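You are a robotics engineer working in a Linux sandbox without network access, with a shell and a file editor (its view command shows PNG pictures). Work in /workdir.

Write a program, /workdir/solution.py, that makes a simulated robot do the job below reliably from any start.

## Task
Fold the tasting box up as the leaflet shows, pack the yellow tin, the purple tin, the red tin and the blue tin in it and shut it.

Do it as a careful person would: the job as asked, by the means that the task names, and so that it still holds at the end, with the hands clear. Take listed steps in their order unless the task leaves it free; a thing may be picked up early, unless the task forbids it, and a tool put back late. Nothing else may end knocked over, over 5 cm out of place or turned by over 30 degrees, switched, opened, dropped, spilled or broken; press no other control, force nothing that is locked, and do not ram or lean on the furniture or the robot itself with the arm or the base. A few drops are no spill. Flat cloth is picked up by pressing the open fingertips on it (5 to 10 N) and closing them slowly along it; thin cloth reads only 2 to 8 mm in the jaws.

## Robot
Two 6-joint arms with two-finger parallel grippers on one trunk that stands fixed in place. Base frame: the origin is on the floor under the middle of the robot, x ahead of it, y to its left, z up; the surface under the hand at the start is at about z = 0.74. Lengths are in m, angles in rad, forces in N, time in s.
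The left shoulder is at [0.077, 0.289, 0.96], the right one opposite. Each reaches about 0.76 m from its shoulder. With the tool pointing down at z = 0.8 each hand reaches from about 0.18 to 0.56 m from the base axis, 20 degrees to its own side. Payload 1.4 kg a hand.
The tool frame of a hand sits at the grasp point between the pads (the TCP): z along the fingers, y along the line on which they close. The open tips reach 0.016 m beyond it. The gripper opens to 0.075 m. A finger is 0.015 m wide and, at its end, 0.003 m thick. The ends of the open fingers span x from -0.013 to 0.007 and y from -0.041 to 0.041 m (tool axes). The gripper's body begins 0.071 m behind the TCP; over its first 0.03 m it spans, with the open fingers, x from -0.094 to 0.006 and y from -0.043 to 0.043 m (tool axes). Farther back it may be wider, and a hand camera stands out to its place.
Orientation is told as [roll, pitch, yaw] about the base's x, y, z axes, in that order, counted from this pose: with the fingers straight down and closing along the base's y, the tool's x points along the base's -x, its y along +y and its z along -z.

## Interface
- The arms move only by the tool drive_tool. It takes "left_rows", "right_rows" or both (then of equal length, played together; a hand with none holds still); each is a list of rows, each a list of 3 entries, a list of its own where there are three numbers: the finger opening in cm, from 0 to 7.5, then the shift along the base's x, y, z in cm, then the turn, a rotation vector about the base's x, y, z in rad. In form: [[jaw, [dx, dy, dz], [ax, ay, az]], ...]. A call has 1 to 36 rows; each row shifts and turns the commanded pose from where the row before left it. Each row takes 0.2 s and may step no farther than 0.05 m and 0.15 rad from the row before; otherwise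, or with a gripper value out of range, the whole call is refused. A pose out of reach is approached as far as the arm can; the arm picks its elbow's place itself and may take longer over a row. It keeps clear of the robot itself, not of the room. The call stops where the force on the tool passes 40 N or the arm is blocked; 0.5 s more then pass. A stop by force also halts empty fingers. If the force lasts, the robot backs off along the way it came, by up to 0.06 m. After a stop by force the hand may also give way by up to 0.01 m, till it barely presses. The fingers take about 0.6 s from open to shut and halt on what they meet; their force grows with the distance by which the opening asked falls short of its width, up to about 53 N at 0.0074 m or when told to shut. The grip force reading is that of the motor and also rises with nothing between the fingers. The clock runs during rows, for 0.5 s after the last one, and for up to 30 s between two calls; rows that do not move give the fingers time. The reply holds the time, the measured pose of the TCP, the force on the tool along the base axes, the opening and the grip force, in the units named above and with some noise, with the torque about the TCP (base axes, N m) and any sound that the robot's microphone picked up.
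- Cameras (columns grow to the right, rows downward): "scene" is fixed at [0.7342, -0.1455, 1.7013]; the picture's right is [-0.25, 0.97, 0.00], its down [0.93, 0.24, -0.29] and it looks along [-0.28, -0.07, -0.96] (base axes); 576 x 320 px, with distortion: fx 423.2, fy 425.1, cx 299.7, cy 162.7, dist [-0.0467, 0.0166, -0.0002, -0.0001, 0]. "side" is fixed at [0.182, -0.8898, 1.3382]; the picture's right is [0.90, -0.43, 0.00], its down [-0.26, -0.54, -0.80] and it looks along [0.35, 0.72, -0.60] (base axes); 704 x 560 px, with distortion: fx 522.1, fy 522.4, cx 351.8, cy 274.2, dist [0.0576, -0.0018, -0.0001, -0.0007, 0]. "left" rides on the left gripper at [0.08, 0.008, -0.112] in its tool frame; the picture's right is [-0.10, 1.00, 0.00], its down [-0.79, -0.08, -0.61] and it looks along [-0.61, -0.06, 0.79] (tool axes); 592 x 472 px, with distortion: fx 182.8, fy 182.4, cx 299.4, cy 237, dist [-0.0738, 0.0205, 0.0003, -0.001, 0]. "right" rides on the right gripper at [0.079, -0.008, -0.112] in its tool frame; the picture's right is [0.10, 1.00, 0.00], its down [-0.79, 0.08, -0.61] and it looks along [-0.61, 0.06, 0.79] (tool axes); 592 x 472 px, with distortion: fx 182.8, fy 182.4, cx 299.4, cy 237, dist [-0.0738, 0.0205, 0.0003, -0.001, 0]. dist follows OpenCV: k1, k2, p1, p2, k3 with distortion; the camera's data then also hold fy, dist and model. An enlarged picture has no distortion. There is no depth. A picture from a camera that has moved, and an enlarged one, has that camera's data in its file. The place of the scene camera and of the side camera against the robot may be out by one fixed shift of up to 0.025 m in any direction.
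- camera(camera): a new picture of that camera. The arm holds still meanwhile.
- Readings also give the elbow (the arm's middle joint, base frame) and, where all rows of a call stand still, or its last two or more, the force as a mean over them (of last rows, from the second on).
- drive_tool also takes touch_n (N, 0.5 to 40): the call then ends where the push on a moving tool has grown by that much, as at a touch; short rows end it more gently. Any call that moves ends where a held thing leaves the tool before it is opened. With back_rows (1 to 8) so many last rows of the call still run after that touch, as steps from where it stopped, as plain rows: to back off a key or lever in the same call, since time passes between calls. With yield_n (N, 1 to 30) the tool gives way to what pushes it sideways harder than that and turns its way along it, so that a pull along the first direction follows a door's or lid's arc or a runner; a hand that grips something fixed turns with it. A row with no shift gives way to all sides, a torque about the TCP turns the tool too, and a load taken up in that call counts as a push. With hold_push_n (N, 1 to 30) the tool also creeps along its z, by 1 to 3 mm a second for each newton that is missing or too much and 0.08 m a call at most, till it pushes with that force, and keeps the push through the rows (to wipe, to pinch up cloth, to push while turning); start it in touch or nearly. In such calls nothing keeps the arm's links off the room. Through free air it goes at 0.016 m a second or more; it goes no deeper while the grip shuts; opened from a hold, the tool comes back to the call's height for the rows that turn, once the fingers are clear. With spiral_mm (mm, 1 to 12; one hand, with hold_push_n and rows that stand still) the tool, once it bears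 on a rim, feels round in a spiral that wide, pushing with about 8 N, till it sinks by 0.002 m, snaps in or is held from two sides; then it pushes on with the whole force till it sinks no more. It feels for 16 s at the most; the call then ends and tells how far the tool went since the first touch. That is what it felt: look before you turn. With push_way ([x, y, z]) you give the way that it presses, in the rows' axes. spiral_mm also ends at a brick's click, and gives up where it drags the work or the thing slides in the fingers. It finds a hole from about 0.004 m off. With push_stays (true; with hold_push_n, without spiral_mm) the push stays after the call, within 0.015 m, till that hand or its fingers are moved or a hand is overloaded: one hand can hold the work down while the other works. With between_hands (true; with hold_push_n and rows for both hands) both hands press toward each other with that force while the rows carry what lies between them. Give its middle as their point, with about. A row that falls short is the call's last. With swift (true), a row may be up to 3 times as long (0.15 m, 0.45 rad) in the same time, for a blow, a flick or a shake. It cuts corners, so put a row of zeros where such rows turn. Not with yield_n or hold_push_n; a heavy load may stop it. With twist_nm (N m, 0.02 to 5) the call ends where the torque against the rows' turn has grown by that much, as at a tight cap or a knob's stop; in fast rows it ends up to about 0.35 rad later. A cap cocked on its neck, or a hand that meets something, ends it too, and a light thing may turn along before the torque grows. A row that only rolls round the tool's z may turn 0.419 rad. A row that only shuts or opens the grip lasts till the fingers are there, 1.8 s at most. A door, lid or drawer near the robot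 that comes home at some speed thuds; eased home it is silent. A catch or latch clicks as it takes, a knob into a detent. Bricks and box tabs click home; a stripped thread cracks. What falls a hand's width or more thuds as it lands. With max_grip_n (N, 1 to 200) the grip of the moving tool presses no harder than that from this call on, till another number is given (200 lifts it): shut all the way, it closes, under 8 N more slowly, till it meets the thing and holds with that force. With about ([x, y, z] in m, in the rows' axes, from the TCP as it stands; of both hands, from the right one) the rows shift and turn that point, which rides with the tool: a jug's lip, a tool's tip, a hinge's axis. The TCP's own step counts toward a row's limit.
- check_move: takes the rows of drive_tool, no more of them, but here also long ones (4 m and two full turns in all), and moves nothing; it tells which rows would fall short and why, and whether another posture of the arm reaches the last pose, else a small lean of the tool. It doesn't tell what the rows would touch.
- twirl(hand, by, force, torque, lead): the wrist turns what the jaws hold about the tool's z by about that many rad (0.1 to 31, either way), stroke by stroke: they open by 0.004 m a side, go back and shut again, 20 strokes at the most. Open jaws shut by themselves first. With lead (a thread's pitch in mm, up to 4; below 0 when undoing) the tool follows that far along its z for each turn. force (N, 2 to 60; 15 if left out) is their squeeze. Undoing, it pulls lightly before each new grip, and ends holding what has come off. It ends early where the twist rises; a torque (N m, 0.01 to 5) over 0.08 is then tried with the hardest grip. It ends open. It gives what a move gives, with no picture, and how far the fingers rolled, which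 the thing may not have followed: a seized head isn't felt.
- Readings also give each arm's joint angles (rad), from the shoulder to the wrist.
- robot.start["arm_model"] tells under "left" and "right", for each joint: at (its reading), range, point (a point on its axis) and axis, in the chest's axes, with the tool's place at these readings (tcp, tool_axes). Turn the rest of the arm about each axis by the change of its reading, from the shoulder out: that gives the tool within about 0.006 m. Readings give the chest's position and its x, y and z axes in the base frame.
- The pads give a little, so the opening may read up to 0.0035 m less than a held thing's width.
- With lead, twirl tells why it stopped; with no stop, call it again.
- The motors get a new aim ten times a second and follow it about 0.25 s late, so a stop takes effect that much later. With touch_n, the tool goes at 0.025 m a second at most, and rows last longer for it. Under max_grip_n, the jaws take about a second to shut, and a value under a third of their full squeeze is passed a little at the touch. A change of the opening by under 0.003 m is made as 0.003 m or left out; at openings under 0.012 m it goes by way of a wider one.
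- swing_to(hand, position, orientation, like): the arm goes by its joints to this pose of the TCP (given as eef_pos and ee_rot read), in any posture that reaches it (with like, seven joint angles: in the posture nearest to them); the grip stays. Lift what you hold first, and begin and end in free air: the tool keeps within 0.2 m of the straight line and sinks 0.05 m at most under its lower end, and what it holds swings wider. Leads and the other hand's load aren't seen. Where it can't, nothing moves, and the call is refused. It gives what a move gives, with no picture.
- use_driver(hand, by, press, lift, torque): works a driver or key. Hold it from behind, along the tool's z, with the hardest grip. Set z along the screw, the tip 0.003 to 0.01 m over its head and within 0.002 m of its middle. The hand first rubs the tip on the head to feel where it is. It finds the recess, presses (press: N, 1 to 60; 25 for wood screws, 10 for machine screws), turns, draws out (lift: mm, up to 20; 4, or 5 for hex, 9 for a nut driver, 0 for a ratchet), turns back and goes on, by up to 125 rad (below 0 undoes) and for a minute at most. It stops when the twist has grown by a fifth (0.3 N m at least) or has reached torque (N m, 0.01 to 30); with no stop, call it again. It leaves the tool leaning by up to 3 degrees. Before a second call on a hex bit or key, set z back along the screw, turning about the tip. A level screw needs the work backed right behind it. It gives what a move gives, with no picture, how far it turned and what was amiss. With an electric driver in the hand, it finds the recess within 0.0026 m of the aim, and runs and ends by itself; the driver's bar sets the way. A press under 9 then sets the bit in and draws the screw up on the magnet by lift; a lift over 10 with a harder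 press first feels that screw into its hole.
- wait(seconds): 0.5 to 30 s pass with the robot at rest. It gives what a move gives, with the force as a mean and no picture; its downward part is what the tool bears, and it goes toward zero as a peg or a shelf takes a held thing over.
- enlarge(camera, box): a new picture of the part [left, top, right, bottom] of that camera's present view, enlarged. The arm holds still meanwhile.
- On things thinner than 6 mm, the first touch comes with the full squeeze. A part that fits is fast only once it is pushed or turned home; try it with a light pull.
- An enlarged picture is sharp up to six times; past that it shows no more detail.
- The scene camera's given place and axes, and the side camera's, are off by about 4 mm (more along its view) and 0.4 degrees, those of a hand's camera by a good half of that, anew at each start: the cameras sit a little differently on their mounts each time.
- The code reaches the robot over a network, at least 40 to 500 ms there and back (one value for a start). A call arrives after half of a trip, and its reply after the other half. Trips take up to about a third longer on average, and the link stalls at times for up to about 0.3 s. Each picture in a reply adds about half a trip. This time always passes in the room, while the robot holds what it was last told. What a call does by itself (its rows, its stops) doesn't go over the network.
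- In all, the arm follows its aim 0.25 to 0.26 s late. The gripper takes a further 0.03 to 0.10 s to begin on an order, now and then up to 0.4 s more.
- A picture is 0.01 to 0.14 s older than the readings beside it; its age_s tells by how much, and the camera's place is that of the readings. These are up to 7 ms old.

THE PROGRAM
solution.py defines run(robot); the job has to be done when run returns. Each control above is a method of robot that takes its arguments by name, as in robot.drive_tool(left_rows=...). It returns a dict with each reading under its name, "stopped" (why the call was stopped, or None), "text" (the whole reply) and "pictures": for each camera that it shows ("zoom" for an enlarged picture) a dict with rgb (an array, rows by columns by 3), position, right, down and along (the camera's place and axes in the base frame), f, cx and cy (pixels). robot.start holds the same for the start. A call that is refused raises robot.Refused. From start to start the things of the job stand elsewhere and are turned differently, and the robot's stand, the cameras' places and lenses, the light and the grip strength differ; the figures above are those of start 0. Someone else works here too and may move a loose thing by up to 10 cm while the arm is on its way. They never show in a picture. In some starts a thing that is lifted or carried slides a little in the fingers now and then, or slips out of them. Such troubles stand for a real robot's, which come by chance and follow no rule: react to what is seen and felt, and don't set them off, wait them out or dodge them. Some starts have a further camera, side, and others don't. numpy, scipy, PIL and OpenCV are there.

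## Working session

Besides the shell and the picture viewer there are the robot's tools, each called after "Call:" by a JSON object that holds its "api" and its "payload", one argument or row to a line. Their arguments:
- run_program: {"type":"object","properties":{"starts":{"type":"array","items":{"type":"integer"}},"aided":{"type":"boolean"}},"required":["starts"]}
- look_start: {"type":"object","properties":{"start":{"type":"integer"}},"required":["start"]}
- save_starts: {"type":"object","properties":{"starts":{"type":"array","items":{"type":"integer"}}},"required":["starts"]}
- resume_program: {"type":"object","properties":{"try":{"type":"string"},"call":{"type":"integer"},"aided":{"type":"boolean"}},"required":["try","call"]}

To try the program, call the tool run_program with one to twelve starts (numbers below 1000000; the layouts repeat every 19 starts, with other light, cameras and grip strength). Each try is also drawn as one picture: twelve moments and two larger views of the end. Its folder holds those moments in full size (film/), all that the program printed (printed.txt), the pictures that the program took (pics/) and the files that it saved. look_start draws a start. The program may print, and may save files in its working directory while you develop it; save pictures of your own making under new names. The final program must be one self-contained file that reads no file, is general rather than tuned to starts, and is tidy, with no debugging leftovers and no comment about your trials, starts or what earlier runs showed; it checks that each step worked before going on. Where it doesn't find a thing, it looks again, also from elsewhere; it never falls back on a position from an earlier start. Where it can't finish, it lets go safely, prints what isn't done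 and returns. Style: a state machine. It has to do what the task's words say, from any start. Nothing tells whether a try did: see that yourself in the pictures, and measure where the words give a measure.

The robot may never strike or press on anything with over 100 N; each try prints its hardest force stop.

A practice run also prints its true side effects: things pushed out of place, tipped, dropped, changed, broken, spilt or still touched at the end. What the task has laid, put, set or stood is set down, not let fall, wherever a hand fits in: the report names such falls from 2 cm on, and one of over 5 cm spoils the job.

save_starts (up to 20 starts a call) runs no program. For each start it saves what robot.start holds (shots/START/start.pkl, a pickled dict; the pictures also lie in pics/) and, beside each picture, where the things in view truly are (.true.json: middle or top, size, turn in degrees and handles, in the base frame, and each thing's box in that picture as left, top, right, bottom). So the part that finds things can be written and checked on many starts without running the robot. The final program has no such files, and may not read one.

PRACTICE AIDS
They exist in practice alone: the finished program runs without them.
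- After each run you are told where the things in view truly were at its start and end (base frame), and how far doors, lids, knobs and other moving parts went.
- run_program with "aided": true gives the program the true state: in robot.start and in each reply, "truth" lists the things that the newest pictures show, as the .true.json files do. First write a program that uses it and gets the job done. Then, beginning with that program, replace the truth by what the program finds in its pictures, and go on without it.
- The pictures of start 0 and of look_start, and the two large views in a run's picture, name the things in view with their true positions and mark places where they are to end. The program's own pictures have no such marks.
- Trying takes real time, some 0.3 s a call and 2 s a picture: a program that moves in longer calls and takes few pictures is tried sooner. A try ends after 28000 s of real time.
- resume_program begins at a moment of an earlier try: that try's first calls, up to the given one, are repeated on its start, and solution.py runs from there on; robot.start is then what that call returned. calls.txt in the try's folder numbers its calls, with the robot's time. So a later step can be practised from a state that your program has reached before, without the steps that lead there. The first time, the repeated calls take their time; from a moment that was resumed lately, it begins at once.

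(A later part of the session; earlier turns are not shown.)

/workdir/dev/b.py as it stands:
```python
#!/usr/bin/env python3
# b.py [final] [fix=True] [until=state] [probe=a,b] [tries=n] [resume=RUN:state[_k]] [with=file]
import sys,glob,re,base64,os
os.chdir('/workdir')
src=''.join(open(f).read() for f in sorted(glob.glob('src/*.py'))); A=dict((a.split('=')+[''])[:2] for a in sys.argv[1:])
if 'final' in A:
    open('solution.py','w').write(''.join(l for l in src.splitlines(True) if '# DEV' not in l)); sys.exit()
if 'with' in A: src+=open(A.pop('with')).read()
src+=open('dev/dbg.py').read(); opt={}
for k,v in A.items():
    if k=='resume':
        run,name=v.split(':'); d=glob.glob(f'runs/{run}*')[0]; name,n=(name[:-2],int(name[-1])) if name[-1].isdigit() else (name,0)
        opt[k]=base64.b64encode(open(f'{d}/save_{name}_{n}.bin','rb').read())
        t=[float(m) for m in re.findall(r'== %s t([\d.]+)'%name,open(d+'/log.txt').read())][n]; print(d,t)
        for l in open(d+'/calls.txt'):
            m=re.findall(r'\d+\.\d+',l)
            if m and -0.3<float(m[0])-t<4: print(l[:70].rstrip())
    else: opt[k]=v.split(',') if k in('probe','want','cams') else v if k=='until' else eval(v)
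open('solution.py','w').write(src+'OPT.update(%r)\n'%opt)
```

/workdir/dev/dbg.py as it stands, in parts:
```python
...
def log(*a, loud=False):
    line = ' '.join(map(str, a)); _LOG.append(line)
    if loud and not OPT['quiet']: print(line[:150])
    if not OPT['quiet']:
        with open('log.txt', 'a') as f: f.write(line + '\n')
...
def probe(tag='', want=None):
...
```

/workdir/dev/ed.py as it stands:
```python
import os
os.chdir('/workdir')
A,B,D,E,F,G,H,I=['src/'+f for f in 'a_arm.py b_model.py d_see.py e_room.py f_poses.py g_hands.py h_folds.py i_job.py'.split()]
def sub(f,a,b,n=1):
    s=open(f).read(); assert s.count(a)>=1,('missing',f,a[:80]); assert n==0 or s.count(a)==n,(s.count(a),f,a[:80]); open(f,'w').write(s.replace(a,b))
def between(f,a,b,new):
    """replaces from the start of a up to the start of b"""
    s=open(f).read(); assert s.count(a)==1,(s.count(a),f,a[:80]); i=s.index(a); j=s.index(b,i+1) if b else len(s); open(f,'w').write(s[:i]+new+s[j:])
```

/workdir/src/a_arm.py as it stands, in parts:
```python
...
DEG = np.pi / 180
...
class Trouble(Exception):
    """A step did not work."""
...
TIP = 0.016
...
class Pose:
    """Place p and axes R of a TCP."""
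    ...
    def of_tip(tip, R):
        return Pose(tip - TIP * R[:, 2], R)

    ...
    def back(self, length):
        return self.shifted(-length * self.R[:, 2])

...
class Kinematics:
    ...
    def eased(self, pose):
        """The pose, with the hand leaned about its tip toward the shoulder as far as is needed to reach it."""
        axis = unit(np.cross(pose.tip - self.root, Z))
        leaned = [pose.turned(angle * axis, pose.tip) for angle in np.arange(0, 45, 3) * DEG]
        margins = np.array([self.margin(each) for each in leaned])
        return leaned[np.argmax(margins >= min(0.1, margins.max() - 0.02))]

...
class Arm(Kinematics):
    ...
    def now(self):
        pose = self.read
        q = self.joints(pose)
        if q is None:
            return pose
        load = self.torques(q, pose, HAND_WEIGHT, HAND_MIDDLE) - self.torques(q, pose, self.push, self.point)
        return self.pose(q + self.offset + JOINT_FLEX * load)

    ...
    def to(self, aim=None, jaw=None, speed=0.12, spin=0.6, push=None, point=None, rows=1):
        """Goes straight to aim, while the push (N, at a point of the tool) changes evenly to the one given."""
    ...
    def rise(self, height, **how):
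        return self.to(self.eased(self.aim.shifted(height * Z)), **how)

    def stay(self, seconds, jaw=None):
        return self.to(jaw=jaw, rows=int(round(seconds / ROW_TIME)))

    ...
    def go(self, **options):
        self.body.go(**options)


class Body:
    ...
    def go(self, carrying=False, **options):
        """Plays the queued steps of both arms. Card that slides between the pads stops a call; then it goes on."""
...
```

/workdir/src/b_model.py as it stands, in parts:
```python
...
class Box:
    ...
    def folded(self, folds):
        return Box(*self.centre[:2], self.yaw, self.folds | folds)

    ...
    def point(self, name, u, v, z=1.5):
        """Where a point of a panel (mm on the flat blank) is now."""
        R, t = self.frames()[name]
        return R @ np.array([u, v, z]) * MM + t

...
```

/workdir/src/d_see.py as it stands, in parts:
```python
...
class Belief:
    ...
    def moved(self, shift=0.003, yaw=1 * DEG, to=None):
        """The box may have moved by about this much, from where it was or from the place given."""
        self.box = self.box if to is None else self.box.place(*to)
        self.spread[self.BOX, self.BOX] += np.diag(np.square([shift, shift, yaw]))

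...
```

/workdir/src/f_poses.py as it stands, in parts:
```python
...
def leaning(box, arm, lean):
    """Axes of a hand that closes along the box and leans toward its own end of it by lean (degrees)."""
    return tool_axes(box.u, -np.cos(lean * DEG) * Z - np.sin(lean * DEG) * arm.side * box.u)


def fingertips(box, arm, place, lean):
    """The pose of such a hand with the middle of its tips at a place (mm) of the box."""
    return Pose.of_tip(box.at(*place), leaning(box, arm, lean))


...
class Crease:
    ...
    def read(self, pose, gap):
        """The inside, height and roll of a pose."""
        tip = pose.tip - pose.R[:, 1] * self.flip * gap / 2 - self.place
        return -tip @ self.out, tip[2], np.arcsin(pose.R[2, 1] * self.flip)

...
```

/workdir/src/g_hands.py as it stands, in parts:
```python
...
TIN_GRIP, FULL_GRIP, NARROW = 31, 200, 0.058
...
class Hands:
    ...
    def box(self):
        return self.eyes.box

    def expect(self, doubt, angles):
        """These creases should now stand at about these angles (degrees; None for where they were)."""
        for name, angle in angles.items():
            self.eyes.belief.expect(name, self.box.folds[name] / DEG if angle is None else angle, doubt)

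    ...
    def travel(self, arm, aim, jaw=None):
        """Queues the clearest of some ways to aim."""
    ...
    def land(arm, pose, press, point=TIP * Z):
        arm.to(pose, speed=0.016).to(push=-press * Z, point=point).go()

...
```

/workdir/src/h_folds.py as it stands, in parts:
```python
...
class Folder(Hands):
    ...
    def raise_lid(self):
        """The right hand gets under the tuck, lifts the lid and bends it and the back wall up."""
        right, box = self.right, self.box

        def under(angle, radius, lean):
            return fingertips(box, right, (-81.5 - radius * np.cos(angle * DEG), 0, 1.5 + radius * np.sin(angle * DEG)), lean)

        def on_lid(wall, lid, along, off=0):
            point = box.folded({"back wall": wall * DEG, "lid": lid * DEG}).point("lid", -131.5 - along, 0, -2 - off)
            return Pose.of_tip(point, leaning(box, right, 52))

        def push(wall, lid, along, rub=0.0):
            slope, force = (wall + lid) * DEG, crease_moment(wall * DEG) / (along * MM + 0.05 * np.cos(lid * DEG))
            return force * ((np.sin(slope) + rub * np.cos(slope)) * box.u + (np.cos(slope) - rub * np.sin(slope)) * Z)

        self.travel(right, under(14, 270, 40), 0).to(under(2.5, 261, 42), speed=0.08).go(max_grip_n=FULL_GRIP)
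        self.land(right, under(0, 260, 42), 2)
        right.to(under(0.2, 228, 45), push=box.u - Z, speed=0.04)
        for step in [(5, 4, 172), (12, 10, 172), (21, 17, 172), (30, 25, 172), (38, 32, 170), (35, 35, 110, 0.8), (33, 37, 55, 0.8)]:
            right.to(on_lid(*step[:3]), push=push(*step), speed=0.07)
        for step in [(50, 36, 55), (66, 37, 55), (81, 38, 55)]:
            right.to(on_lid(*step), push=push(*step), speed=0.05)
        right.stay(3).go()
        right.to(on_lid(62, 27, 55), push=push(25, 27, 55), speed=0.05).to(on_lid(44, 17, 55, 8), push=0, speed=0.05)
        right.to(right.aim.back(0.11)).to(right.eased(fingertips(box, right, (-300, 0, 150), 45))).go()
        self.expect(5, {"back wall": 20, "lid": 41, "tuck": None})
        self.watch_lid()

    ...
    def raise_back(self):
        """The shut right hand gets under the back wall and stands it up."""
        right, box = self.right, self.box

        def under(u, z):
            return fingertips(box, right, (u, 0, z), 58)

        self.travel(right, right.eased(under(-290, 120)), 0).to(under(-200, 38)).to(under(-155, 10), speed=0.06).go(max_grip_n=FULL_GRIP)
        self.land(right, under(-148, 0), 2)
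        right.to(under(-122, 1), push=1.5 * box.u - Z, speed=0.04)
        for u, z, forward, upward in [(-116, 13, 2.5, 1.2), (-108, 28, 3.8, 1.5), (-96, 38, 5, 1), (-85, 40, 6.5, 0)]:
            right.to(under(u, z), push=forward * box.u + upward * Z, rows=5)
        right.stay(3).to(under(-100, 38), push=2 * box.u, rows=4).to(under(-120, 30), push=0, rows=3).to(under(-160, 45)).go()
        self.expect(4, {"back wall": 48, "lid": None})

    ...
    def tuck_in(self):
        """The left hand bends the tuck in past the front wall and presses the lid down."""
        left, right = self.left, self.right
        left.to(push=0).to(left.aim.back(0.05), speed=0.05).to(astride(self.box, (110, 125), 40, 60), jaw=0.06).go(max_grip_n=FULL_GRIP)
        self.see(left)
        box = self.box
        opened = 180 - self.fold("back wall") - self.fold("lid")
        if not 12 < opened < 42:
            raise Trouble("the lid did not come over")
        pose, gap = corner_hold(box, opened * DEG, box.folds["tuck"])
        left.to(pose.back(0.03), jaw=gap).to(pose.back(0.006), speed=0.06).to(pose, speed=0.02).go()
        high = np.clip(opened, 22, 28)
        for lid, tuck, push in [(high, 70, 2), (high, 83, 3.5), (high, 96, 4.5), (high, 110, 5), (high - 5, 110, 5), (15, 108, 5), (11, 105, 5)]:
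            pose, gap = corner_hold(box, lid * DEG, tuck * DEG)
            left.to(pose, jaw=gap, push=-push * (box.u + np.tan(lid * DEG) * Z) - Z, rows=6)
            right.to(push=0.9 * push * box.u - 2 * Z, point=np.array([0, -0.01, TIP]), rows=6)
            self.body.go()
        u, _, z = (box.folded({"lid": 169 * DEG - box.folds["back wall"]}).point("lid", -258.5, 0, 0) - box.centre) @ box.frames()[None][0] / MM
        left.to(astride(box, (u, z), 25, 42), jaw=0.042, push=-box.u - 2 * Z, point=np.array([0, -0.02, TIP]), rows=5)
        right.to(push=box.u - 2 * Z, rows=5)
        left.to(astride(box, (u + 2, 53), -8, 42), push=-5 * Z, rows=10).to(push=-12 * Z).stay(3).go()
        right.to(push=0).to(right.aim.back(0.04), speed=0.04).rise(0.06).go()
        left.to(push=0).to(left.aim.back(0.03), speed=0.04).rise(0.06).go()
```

View /workdir/dev/m.png

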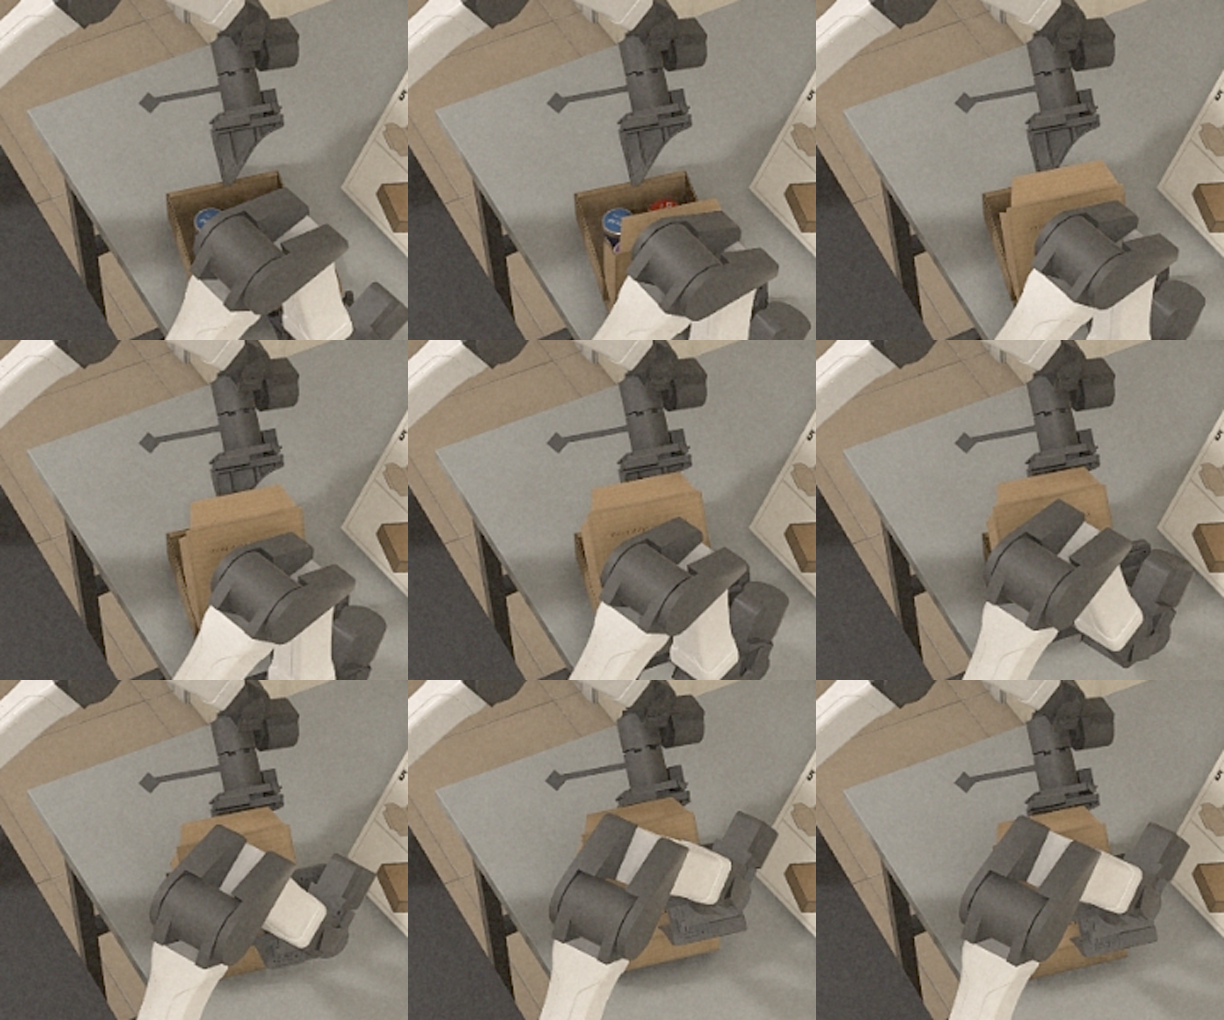

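```bash
cd /workdir && python3 - <<'E'
exec(open('/workdir/dev/ed.py').read())
sub(H,'''push=forward * box.u + upward * Z, rows=5)
        right.stay(3)''','''push=forward * box.u + upward * Z, rows=5).go()
        right.stay(3)''')
sub(H,'''push=1.5 * box.u - Z, speed=0.04)
''','''push=1.5 * box.u - Z, speed=0.04).go()
''')
E
cat > dev/x_shut.py <<'E'

def experiment(job):
    probe(); job.raise_back()
E
cat > dev/lg.sh <<'E'
d=$(ls -d runs/* | tail -${2:-1} | head -1); cut -c1-190 $d/log.txt | sed 's/ F [-0-9,]*//g; s/ P 0,0,0//g; s/\[0.* tilt 0//' | awk '/^      true/{printf " |%s",substr($0,11); next}{printf "\n%s",$0}' | head -${1:-40}
E
dev/b.py fix=True tries=0 resume=060_start7:raise_back with=dev/x_shut.py probe=raise_back want=bw,l cams=side,scene; grep -n "raise_back\|true" runs/052_start7/printed.txt | head -20
```

```text
runs/060_start7 698.5
288 698.5 s drive_tool
289 698.8 s camera
6:      true bw=3.1 l=35.9 t=101.4 lw=89.8 rw=90.4 ([0.364, 0.073, 0.741], 0)
11:      true bw=90.5 l=42.5 t=53.8 lbe=90.1 rbe=90.1 ([0.364, 0.073, 0.742], 0)
13:      true bw=47.5 l=42.5 lw=89.7 rw=90.4 lbe=86.7 rbe=86.7 ([0.364, 0.073, 0.741], 0)
16:      true bw=55.4 l=51.3 lw=89.7 rw=90.4 lbe=87.4 rbe=87.4 ([0.364, 0.073, 0.741], 0)
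18:      true bw=62.1 l=49.0 lw=89.7 rw=90.4 lbe=87.8 rbe=87.8 ([0.364, 0.073, 0.741], 0)
20:      true bw=76.9 l=48.6 lw=89.7 rw=90.4 lbe=88.8 rbe=88.8 ([0.364, 0.073, 0.742], 0)
22:      true bw=90.5 l=48.7 t=53.8 lw=89.7 lbe=90.0 rbe=90.0 ([0.364, 0.073, 0.742], 0)
24:      true bw=90.5 l=50.3 t=53.8 lw=89.7 lbe=90.0 rbe=90.0 ([0.364, 0.073, 0.742], 0)
26:      true bw=90.5 l=65.8 t=53.8 lw=89.7 lbe=90.0 rbe=90.0 ([0.364, 0.073, 0.742], 0)
28:      true bw=86.1 l=72.2 t=53.8 lw=89.7 lbe=89.4 rbe=89.4 ([0.364, 0.073, 0.741], 0)
30:      true bw=86.2 l=71.7 t=53.7 lw=89.7 rw=90.4 lbe=89.4 rbe=89.4 ([0.364, 0.073, 0.741], 0)
33:      true bw=86.2 l=71.7 t=53.7 lw=89.7 rw=90.4 lbe=89.4 rbe=89.4 ([0.364, 0.073, 0.741], 0)
36:      true bw=85.8 l=77.0 t=58.2 lw=89.4 lbe=89.3 rbe=89.3 ([0.364, 0.072, 0.741], 0)
39:      true bw=85.8 l=77.4 t=69.1 lw=89.3 lbe=89.3 rbe=89.3 ([0.363, 0.071, 0.741], 0)
42:      true bw=85.9 l=78.4 t=82.3 lw=89.2 lbe=89.3 rbe=89.3 ([0.363, 0.07, 0.741], 0)
45:      true bw=86.0 l=79.0 t=90.8 lw=89.1 lbe=89.3 rbe=89.3 ([0.363, 0.07, 0.741], 0)
48:      true bw=86.4 l=82.3 t=98.5 lw=88.8 lbe=89.4 rbe=89.4 ([0.363, 0.069, 0.741], 0)
51:      true bw=86.8 l=85.6 t=98.5 lw=88.8 lbe=89.4 rbe=89.4 ([0.363, 0.069, 0.741], 0)
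53:      true bw=86.8 l=85.4 t=91.4 lw=88.8 lbe=89.4 rbe=89.4 ([0.364, 0.074, 0.741], 0)
55:      true bw=87.6 l=94.9 t=84.8 lw=88.8 lbe=89.4 rbe=89.4 ([0.364, 0.075, 0.741], 0)
```

Call:
{"api": "resume_program", "payload": {
  "try": "060_start7",
  "call": 289,
  "aided": true
}}

```text
start 7: the program ran to its end; ended at 722 s after 18 calls; force stops 0; side effects: tasting box roll is still touched; tasting box lid is still touched; picture: runs/062_start7/film.png
truly, at the start (base frame, m): tasting box middle [0.398, -0.071, 0.741], turned 160.0 degrees; tin middle [0.63, 0.222, 0.756], turned 114.0 degrees; tasting box inside top [0.397, -0.072, 0.743], turned 160.0 degrees; tin middle [0.432, 0.213, 0.756], turned -101.0 degrees; tin middle [0.398, 0.382, 0.756], turned 32.0 degrees; tin middle [0.54, 0.317, 0.756], turned -172.0 degrees; tasting box right side middle [0.297, -0.034, 0.741], turned to -0.0 degrees (shut 90.0, open 0.0); tasting box right back ear middle [0.261, -0.134, 0.741], turned to 0.0 degrees (shut 90.0, open 0.0); tasting box right front ear middle [0.334, 0.067, 0.741], turned to -0.0 degrees (shut 90.0, open 0.0); tasting box back wall middle [0.361, -0.171, 0.741], turned to -0.0 degrees (shut 90.0, open 0.0); tasting box front wall middle [0.434, 0.03, 0.741], turned to -0.0 degrees (shut 90.0, open 0.0); tasting box right lid wing middle [0.235, -0.237, 0.741], turned to 0.0 degrees (shut 90.0, open 0.0); tasting box wall top middle [0.444, 0.056, 0.741], turned to -0.0 degrees (shut 90.0, open 0.0); tasting box inner wall middle [0.453, 0.083, 0.741], turned to -0.0 degrees (shut 90.0, open 0.0); tasting box lid middle [0.327, -0.267, 0.741], turned to -0.0 degrees (shut 90.0, open 0.0); tasting box left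 side middle [0.498, -0.107, 0.741], turned to -0.0 degrees (shut 90.0, open 0.0)
truly, at the end (base frame, m): tasting box middle [0.409, 0.072, 0.741], turned 167.0 degrees; tin middle [0.433, 0.037, 0.759], turned 74.0 degrees; tasting box inside top [0.408, 0.071, 0.743], turned 167.0 degrees; tin middle [0.372, 0.05, 0.759], turned -73.0 degrees; tin middle [0.451, 0.093, 0.759], turned -127.0 degrees; tin middle [0.385, 0.108, 0.759], turned 127.0 degrees; tasting box wall top middle [0.426, 0.149, 0.791], turned to 95.1 degrees (shut 90.0, open 0.0); tasting box lid middle [0.369, -0.098, 0.816], turned to 38.7 degrees (shut 90.0, open 0.0); tasting box front wall middle [0.427, 0.152, 0.767], turned to 89.5 degrees (shut 90.0, open 0.0); tasting box inner wall middle [0.426, 0.145, 0.766], turned to 84.0 degrees (shut 90.0, open 0.0); tasting box right front ear middle [0.375, 0.161, 0.767], turned to 89.6 degrees (shut 90.0, open 0.0); tasting box back wall middle [0.385, -0.031, 0.748], turned to 14.9 degrees (shut 90.0, open 0.0); tasting box left lid wing middle [0.447, -0.103, 0.83], turned to 90.5 degrees (shut 90.0, open 0.0); tasting box right lid wing middle [0.296, -0.067, 0.83], turned to 85.7 degrees (shut 90.0, open 0.0); tasting box left back ear middle [0.443, -0.018, 0.767], turned to 84.9 degrees (shut 90.0, open 0.0); tasting box right back ear middle [0.338, 0.006, 0.767], turned to 84.5 degrees (shut 90.0, open 0.0)
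truly, parts that move: tasting box right side turns from 90 (shut) to 0 (open) degrees: -0 at the start, -0 to 90 on the way, 89.8 at the end; tasting box right back ear turns from 90 (shut) to 0 (open) degrees: 0 at the start, 0 to 86.4 on the way, 84.5 at the end; tasting box right front ear turns from 90 (shut) to 0 (open) degrees: -0 at the start, -0 to 90 on the way, 89.6 at the end; tasting box back wall turns from 90 (shut) to 0 (open) degrees: -0 at the start, -0 to 45.4 on the way, 14.9 at the end; tasting box front wall turns from 90 (shut) to 0 (open) degrees: -0 at the start, -0 to 90.4 on the way, 89.5 at the end; tasting box right lid wing turns from 90 (shut) to 0 (open) degrees: 0 at the start, 0 to 147.7 on the way, 85.7 at the end; tasting box wall top turns from 90 (shut) to 0 (open) degrees: -0 at the start, -0 to 95.1 on the way, 95.1 at the end; tasting box inner wall turns from 90 (shut) to 0 (open) degrees: -0 at the start, -0 to 88.4 on the way, 84 at the end
END SHUT t722 real 38 cpu 1 looks 59
```

```bash
cd /workdir && sh dev/lg.sh; sed -n 7,12p runs/052_start7/printed.txt | cut -c1-150
```

```text
 |  bw=12.0  
== raise_back t698.5
 704 raise_back R g0.0/41 at -156,1,12 off -1,1,2 |  l=39.1 bw=12.0  
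 706 land<raise_back R g0.0/42 at -150,1,3 P 0,0,-2 off -2,1,3 |  bw=12.0 l=39.1  
 708 raise_back R g0.0/42 at -123,-2,3 P 2,0,-1 off -1,-2,2 |  bw=14.7 l=42.9  
 710 raise_back R g0.0/41 at -116,-0,14 P 2,0,1 off 0,-0,1 |  bw=29.4 l=40.0  
 712 raise_back R g0.0/41 at -109,-0,26 P 4,0,2 off -1,-0,-2 |  bw=41.8 l=40.0  [0.408, 0.073] tilt 1
 714 raise_back R g0.0/42 at -95,1,36 P 5,0,1 off 1,1,-2 |  bw=35.9 l=39.7  [0.409, 0.074] tilt 8
 716 raise_back R g0.0/42 at -82,1,42 P 7,0,0 off 3,1,2 |  bw=32.8 l=40.0  [0.409, 0.075] tilt 14
 722 raise_back R g0.0/41 at -161,-1,43 off -1,-1,-2 |  l=38.4 bw=14.9  
END SHUT t722 real 38 cpu 1 looks 59  look47 r q0.82 0.360 0.077 77 err -4 4 -0 tilt 0 t=52~1/54
SAVED tuck t586.8
down   t593 g 0.0 Fg 28 push [ 0.  0. -2.] F [-2.  1.  4.] off [-2. -0.  4.] 
wall   t602 g 0.0 Fg 28 push [6.5 0.  0. ] F [-5. -0.  0.] off [-0. -3.  3.] 
      true bw=90.5 l=42.5 t=53.8 lbe=90.1 rbe=90.1 ([0.364, 0.073, 0.742], 0)
SAVED back_up t605.4
```

```bash
cd /workdir && python3 - <<'E'
exec(open('/workdir/dev/ed.py').read())
between(H,'''    def raise_back(self):''','''    def tuck_in(self):''','''    def brace(self, inward, rows):
        """The left hand bears inward on the front wall's top, so that the box does not tip forward."""
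        self.left.to(push=-25 * Z - inward * self.box.u, rows=rows)

    def raise_back(self):
        """The shut right hand gets under the back wall and stands it up."""
        right, box = self.right, self.box

        def under(u, z):
            return fingertips(box, right, (u, 0, z), 58)

        self.travel(right, right.eased(under(-290, 120)), 0).to(under(-200, 38)).to(under(-155, 10), speed=0.06).go(max_grip_n=FULL_GRIP)
        self.land(right, under(-148, 0), 2)
        for u, z, forward, upward, rows in [(-122, 1, 1.5, -1, 4), (-117, 13, 2.5, 1, 5), (-109, 27, 4.2, 0.8, 5), (-97, 37, 5.5, 0.3, 5),
                                            (-85, 39, 7, 0, 5), (-85, 39, 7, 0, 15), (-100, 37, 2, 0, 4), (-120, 30, 0, 0, 3)]:
            right.to(under(u, z), push=forward * box.u + upward * Z, rows=rows)
            self.brace(5 + forward, rows)
            self.body.go()
        right.to(under(-160, 45)).go()
        self.expect(4, {"back wall": 48, "lid": None})

    def bring_lid_over(self):
        """The lower finger of the right hand holds the back wall up while the upper one tips the lid over the box."""
        right, box, gap = self.right, self.box, 0.07

        def behind(wall, lean):
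            R = leaning(box, right, lean)
            return Pose.of_tip(box.folded({"back wall": wall * DEG}).point("back wall", -119.5, 0, 0) + R[:, 1] * gap / 2, R)

        right.to(behind(51, 77).back(0.05), jaw=gap).go(max_grip_n=FULL_GRIP)
        for wall, lean, forward, upward in [(51, 77, 0.5, 0), (62, 76, 2.2, 0), (74, 72, 4, 0), (86, 62, 6, -0.5), (90, 48, 7, -1),
                                            (90, 35, 7, -2)]:
            right.to(behind(wall, lean), push=forward * box.u + upward * Z, point=np.array([0, -gap / 2, TIP]), speed=0.03, spin=0.3)
            self.brace(3 + forward, len(right.steps))
            self.body.go()
        right.stay(0.4).to(behind(85, 37), push=1.5 * box.u - 2 * Z, point=np.array([0, 0.01, TIP]), rows=4)
        self.brace(1.5, 6)
        self.body.go()
        self.eyes.belief.moved()
        self.expect(2, {"back wall": 86, "tuck": None})
        self.expect(5, {"lid": 69})

''')
E
cat > dev/x_shut.py <<'E'

def experiment(job):
    job.raise_back(); job.bring_lid_over(); job.tuck_in()
E
sed -i 's/ F \[-0-9,\]\*\/\/g;/ F [-0-9,]*\/\/g; s\/ g[0-9.]*\\\/[0-9]* at\/\/g;/' dev/lg.sh; dev/b.py fix=True tries=0 resume=060_start7:raise_back with=dev/x_shut.py probe=raise_back,bring_lid_over,tuck_in want=bw,l,t cams=side,scene
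```

```text
runs/060_start7 698.5
288 698.5 s drive_tool
289 698.8 s camera
```

Call:
{"api": "resume_program", "payload": {
  "try": "060_start7",
  "call": 289,
  "aided": true
}}

```text
start 7: the program ran to its end; ended at 777 s after 64 calls; force stops 0; side effects: none; picture: runs/063_start7/film.png
truly, at the start (base frame, m): tasting box middle [0.398, -0.071, 0.741], turned 160.0 degrees; tin middle [0.63, 0.222, 0.756], turned 114.0 degrees; tasting box inside top [0.397, -0.072, 0.743], turned 160.0 degrees; tin middle [0.432, 0.213, 0.756], turned -101.0 degrees; tin middle [0.398, 0.382, 0.756], turned 32.0 degrees; tin middle [0.54, 0.317, 0.756], turned -172.0 degrees; tasting box right side middle [0.297, -0.034, 0.741], turned to -0.0 degrees (shut 90.0, open 0.0); tasting box right back ear middle [0.261, -0.134, 0.741], turned to 0.0 degrees (shut 90.0, open 0.0); tasting box right front ear middle [0.334, 0.067, 0.741], turned to -0.0 degrees (shut 90.0, open 0.0); tasting box back wall middle [0.361, -0.171, 0.741], turned to -0.0 degrees (shut 90.0, open 0.0); tasting box front wall middle [0.434, 0.03, 0.741], turned to -0.0 degrees (shut 90.0, open 0.0); tasting box right lid wing middle [0.235, -0.237, 0.741], turned to 0.0 degrees (shut 90.0, open 0.0); tasting box wall top middle [0.444, 0.056, 0.741], turned to -0.0 degrees (shut 90.0, open 0.0); tasting box inner wall middle [0.453, 0.083, 0.741], turned to -0.0 degrees (shut 90.0, open 0.0); tasting box lid middle [0.327, -0.267, 0.741], turned to -0.0 degrees (shut 90.0, open 0.0); tasting box left side middle [0.498, -0.107, 0.741], turned to -0.0 degrees (shut 90.0, open 0.0)
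truly, at the end (base frame, m): tasting box middle [0.409, 0.078, 0.742], turned 167.0 degrees; tin middle [0.433, 0.041, 0.759], turned 74.0 degrees; tasting box inside top [0.408, 0.076, 0.743], turned 167.0 degrees; tin middle [0.372, 0.053, 0.759], turned -73.0 degrees; tin middle [0.451, 0.098, 0.759], turned -127.0 degrees; tin middle [0.385, 0.112, 0.759], turned 127.0 degrees; tasting box wall top middle [0.427, 0.154, 0.791], turned to 94.9 degrees (shut 90.0, open 0.0); tasting box lid middle [0.407, 0.071, 0.788], turned to 94.9 degrees (shut 90.0, open 0.0); tasting box inner wall middle [0.426, 0.15, 0.766], turned to 84.3 degrees (shut 90.0, open 0.0); tasting box front wall middle [0.427, 0.157, 0.767], turned to 89.5 degrees (shut 90.0, open 0.0); tasting box lid flap middle [0.425, 0.146, 0.764], turned to 84.8 degrees (shut 90.0, open 0.0); tasting box back wall middle [0.39, -0.003, 0.767], turned to 87.6 degrees (shut 90.0, open 0.0); tasting box right front ear middle [0.376, 0.166, 0.767], turned to 89.6 degrees (shut 90.0, open 0.0); tasting box right back ear middle [0.339, 0.013, 0.767], turned to 89.4 degrees (shut 90.0, open 0.0); tasting box right lid wing middle [0.332, 0.091, 0.769], turned to 87.9 degrees (shut 90.0, open 0.0); tasting box right side middle [0.329, 0.096, 0.767], turned to 89.8 degrees (shut 90.0, open 0.0)
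truly, parts that move: tasting box right side turns from 90 (shut) to 0 (open) degrees: -0 at the start, -0 to 89.8 on the way, 89.8 at the end; tasting box right back ear turns from 90 (shut) to 0 (open) degrees: 0 at the start, 0 to 90 on the way, 89.4 at the end; tasting box right front ear turns from 90 (shut) to 0 (open) degrees: -0 at the start, -0 to 90.9 on the way, 89.6 at the end; tasting box back wall turns from 90 (shut) to 0 (open) degrees: -0 at the start, -0 to 90.5 on the way, 87.6 at the end; tasting box front wall turns from 90 (shut) to 0 (open) degrees: -0 at the start, -0 to 90.6 on the way, 89.5 at the end; tasting box right lid wing turns from 90 (shut) to 0 (open) degrees: 0 at the start, 0 to 87.9 on the way, 87.9 at the end; tasting box wall top turns from 90 (shut) to 0 (open) degrees: -0 at the start, -0 to 94.9 on the way, 94.9 at the end; tasting box inner wall turns from 90 (shut) to 0 (open) degrees: -0 at the start, -0 to 85.2 on the way, 84.3 at the end
END SHUT t777 real 136 cpu 2 looks 60
```

```bash
cd /workdir && sh dev/lg.sh
```

```text
== raise_back t698.5
 703 raise_back R -156,1,12 off -1,1,2 |  l=39.1 bw=12.0  
 705 land<raise_back R -150,1,3 P 0,0,-2 off -2,1,3 |  bw=12.0 l=39.1  
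 707 raise_back L 69,-0,49 P -7,-0,-25 off -5,1,2 R -122,1,3 P 2,0,-1 off -0,1,2 |  bw=14.8 l=43.3  
 709 raise_back L 69,-0,48 P -8,-0,-25 off -5,1,1 R -117,1,12 P 2,0,1 off 0,1,-1 |  bw=26.3 l=40.2  
 711 raise_back L 68,-0,48 P -9,-0,-25 off -6,1,1 R -109,1,24 P 4,0,1 off -0,1,-3 |  bw=42.4 l=40.2  
 713 raise_back L 66,-0,47 P -10,-0,-25 off -8,1,-0 R -100,2,29 P 6,0,0 off -3,2,-8 |  bw=59.9 l=40.2  
 715 raise_back L 61,0,44 P -12,-0,-25 off -13,1,-3 R -83,-0,39 P 7,0,0 off 2,-0,0 |  bw=90.5 l=41.2 t=52.7  
 720 raise_back L 61,0,44 P -12,-0,-25 off -13,1,-3 R -83,-1,40 P 7,0,0 off 2,-1,1 |  bw=90.5 l=41.2 t=52.7  
 721 raise_back L 61,0,44 P -7,-0,-25 off -13,1,-3 R -97,1,37 P 2,0,0 off 3,1,-0 |  bw=71.0 l=41.3  
 723 raise_back L 61,0,44 P -5,-0,-25 off -13,1,-3 R -119,-0,30 off 1,-0,0 |  bw=47.5 l=41.2  
 725 raise_back R -159,-0,44 off 1,-0,-1 |  bw=47.5 l=41.2  
== bring_lid_over t724.8
 726 bring_lid_over R -147,-1,77 off 0,-1,2 |  l=41.2 bw=47.5  
 729 bring_lid_over L 63,-0,44 P -4,-0,-25 off -10,1,-3 R -98,0,69 off 1,0,4 |  bw=57.8 l=51.1  
 731 bring_lid_over L 62,0,44 P -5,-0,-25 off -12,1,-3 R -91,1,68 P 2,0,0 off 1,1,0 |  bw=62.7 l=50.8  
 732 bring_lid_over L 61,0,44 P -7,-0,-25 off -13,1,-3 R -80,1,71 P 4,0,0 off 2,1,0 |  bw=77.0 l=47.2  
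 734 bring_lid_over L 61,0,44 P -9,-0,-25 off -13,1,-3 R -66,-0,72 P 6,0,-0 off 3,-0,2 |  bw=90.5 l=46.3 t=52.6  
 736 bring_lid_over L 61,0,44 P -10,-0,-25 off -13,1,-3 R -59,-0,66 P 7,0,-1 off 1,-0,0 |  bw=90.5 l=50.9 t=52.6  
 738 bring_lid_over L 61,0,44 P -10,-0,-25 off -13,1,-3 R -54,0,61 P 7,0,-2 off 1,0,2 |  bw=90.5 t=52.7 l=63.6  
 740 bring_lid_over L 64,-0,44 P -2,-0,-25 off -10,1,-3 R -55,-0,61 P 2,0,-2 off 4,-0,0 |  bw=89.7 t=50.8 l=64.9  
== tuck_in t740.5
 744 tuck_in L 133,-0,104 off -0,-0,-1 |  bw=88.8 l=65.7 t=50.7  
  look60 l q0.87 0.401 0.077 78 err -8 3 1 l=67~1/66 rbe=84~0/90 lbe=85~0/90
 748 tuck_in L 54,0,111 off -1,0,3 |  t=50.7 bw=88.8 l=65.8  
 750 tuck_in L 49,1,100 P -2,-0,-2 off -4,1,-4 R -57,-1,58 P 2,0,-2 off 1,1,-2 |  t=63.3 bw=85.1 l=72.9  
 752 tuck_in L 47,1,98 P -3,-0,-3 off -3,1,-4 R -57,1,58 P 3,0,-2 off 1,2,-3 |  t=73.4 bw=85.1 l=73.1  
 754 tuck_in L 45,1,97 P -4,-0,-3 off -3,1,-4 R -57,1,58 P 4,0,-2 off 1,2,-3 |  t=87.8 bw=85.2 l=73.6  
 757 tuck_in L 44,1,97 P -5,-0,-3 off -1,1,-2 R -57,1,58 P 4,0,-2 off 1,2,-3 |  t=98.7 bw=85.1 l=73.1  
 759 tuck_in L 47,1,87 P -5,-0,-3 off -1,1,-1 R -57,1,58 P 4,0,-2 off 1,2,-3 |  t=100.5 bw=85.7 l=76.6  
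 761 tuck_in L 49,2,75 P -5,-0,-2 off -2,2,-0 R -57,1,58 P 4,0,-2 off 1,2,-3 |  t=101.5 bw=86.3 l=81.2  
 763 tuck_in L 51,3,65 P -5,-0,-2 off -3,3,-0 R -57,1,58 P 4,0,-2 off 1,2,-3 |  t=101.5 bw=86.7 l=84.7  
 771 tuck_in L 61,2,50 P 0,0,-12 off -3,2,-6 R -60,2,55 P 1,-0,-2 off -2,3,-5 |  bw=87.6 t=84.8 l=94.9  
 774 tuck_in R -81,2,150 off 1,3,-2 |  t=84.8 l=94.9  
 777 tuck_in L 58,3,141 off -2,3,-4 |  l=94.9 t=84.8 bw=87.6  
END SHUT t777 real 136 cpu 2 looks 60
```

```bash
cd /workdir && python3 - <<'E'
exec(open('/workdir/dev/ed.py').read())
sub(H,'''[(high, 70, 2), (high, 83, 3.5), (high, 96, 4.5), (high, 110, 5), (high - 5, 110, 5), (15, 108, 5), (11, 105, 5)]:''','''[(high, 70, 2), (high, 85, 3.5), (high, 100, 4.5), (high, 115, 5.5), (high - 5, 115, 5.5), (15, 112, 5.5),
                                (11, 106, 5)]:''')
sub(H,'''.stay(3).go()
        right.to(push=0).to(right.aim.back(0.04), speed=0.04).rise(0.06).go()
''','''.stay(3).go()
        if (left.now.tip - left.aim.tip)[2] > 0.006:
            raise Trouble("the tuck did not go in")
        right.to(push=0).to(right.aim.back(0.04), speed=0.04).rise(0.06).go()
''')
E
dev/b.py fix=True tries=2
```

```text
(no output)
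```

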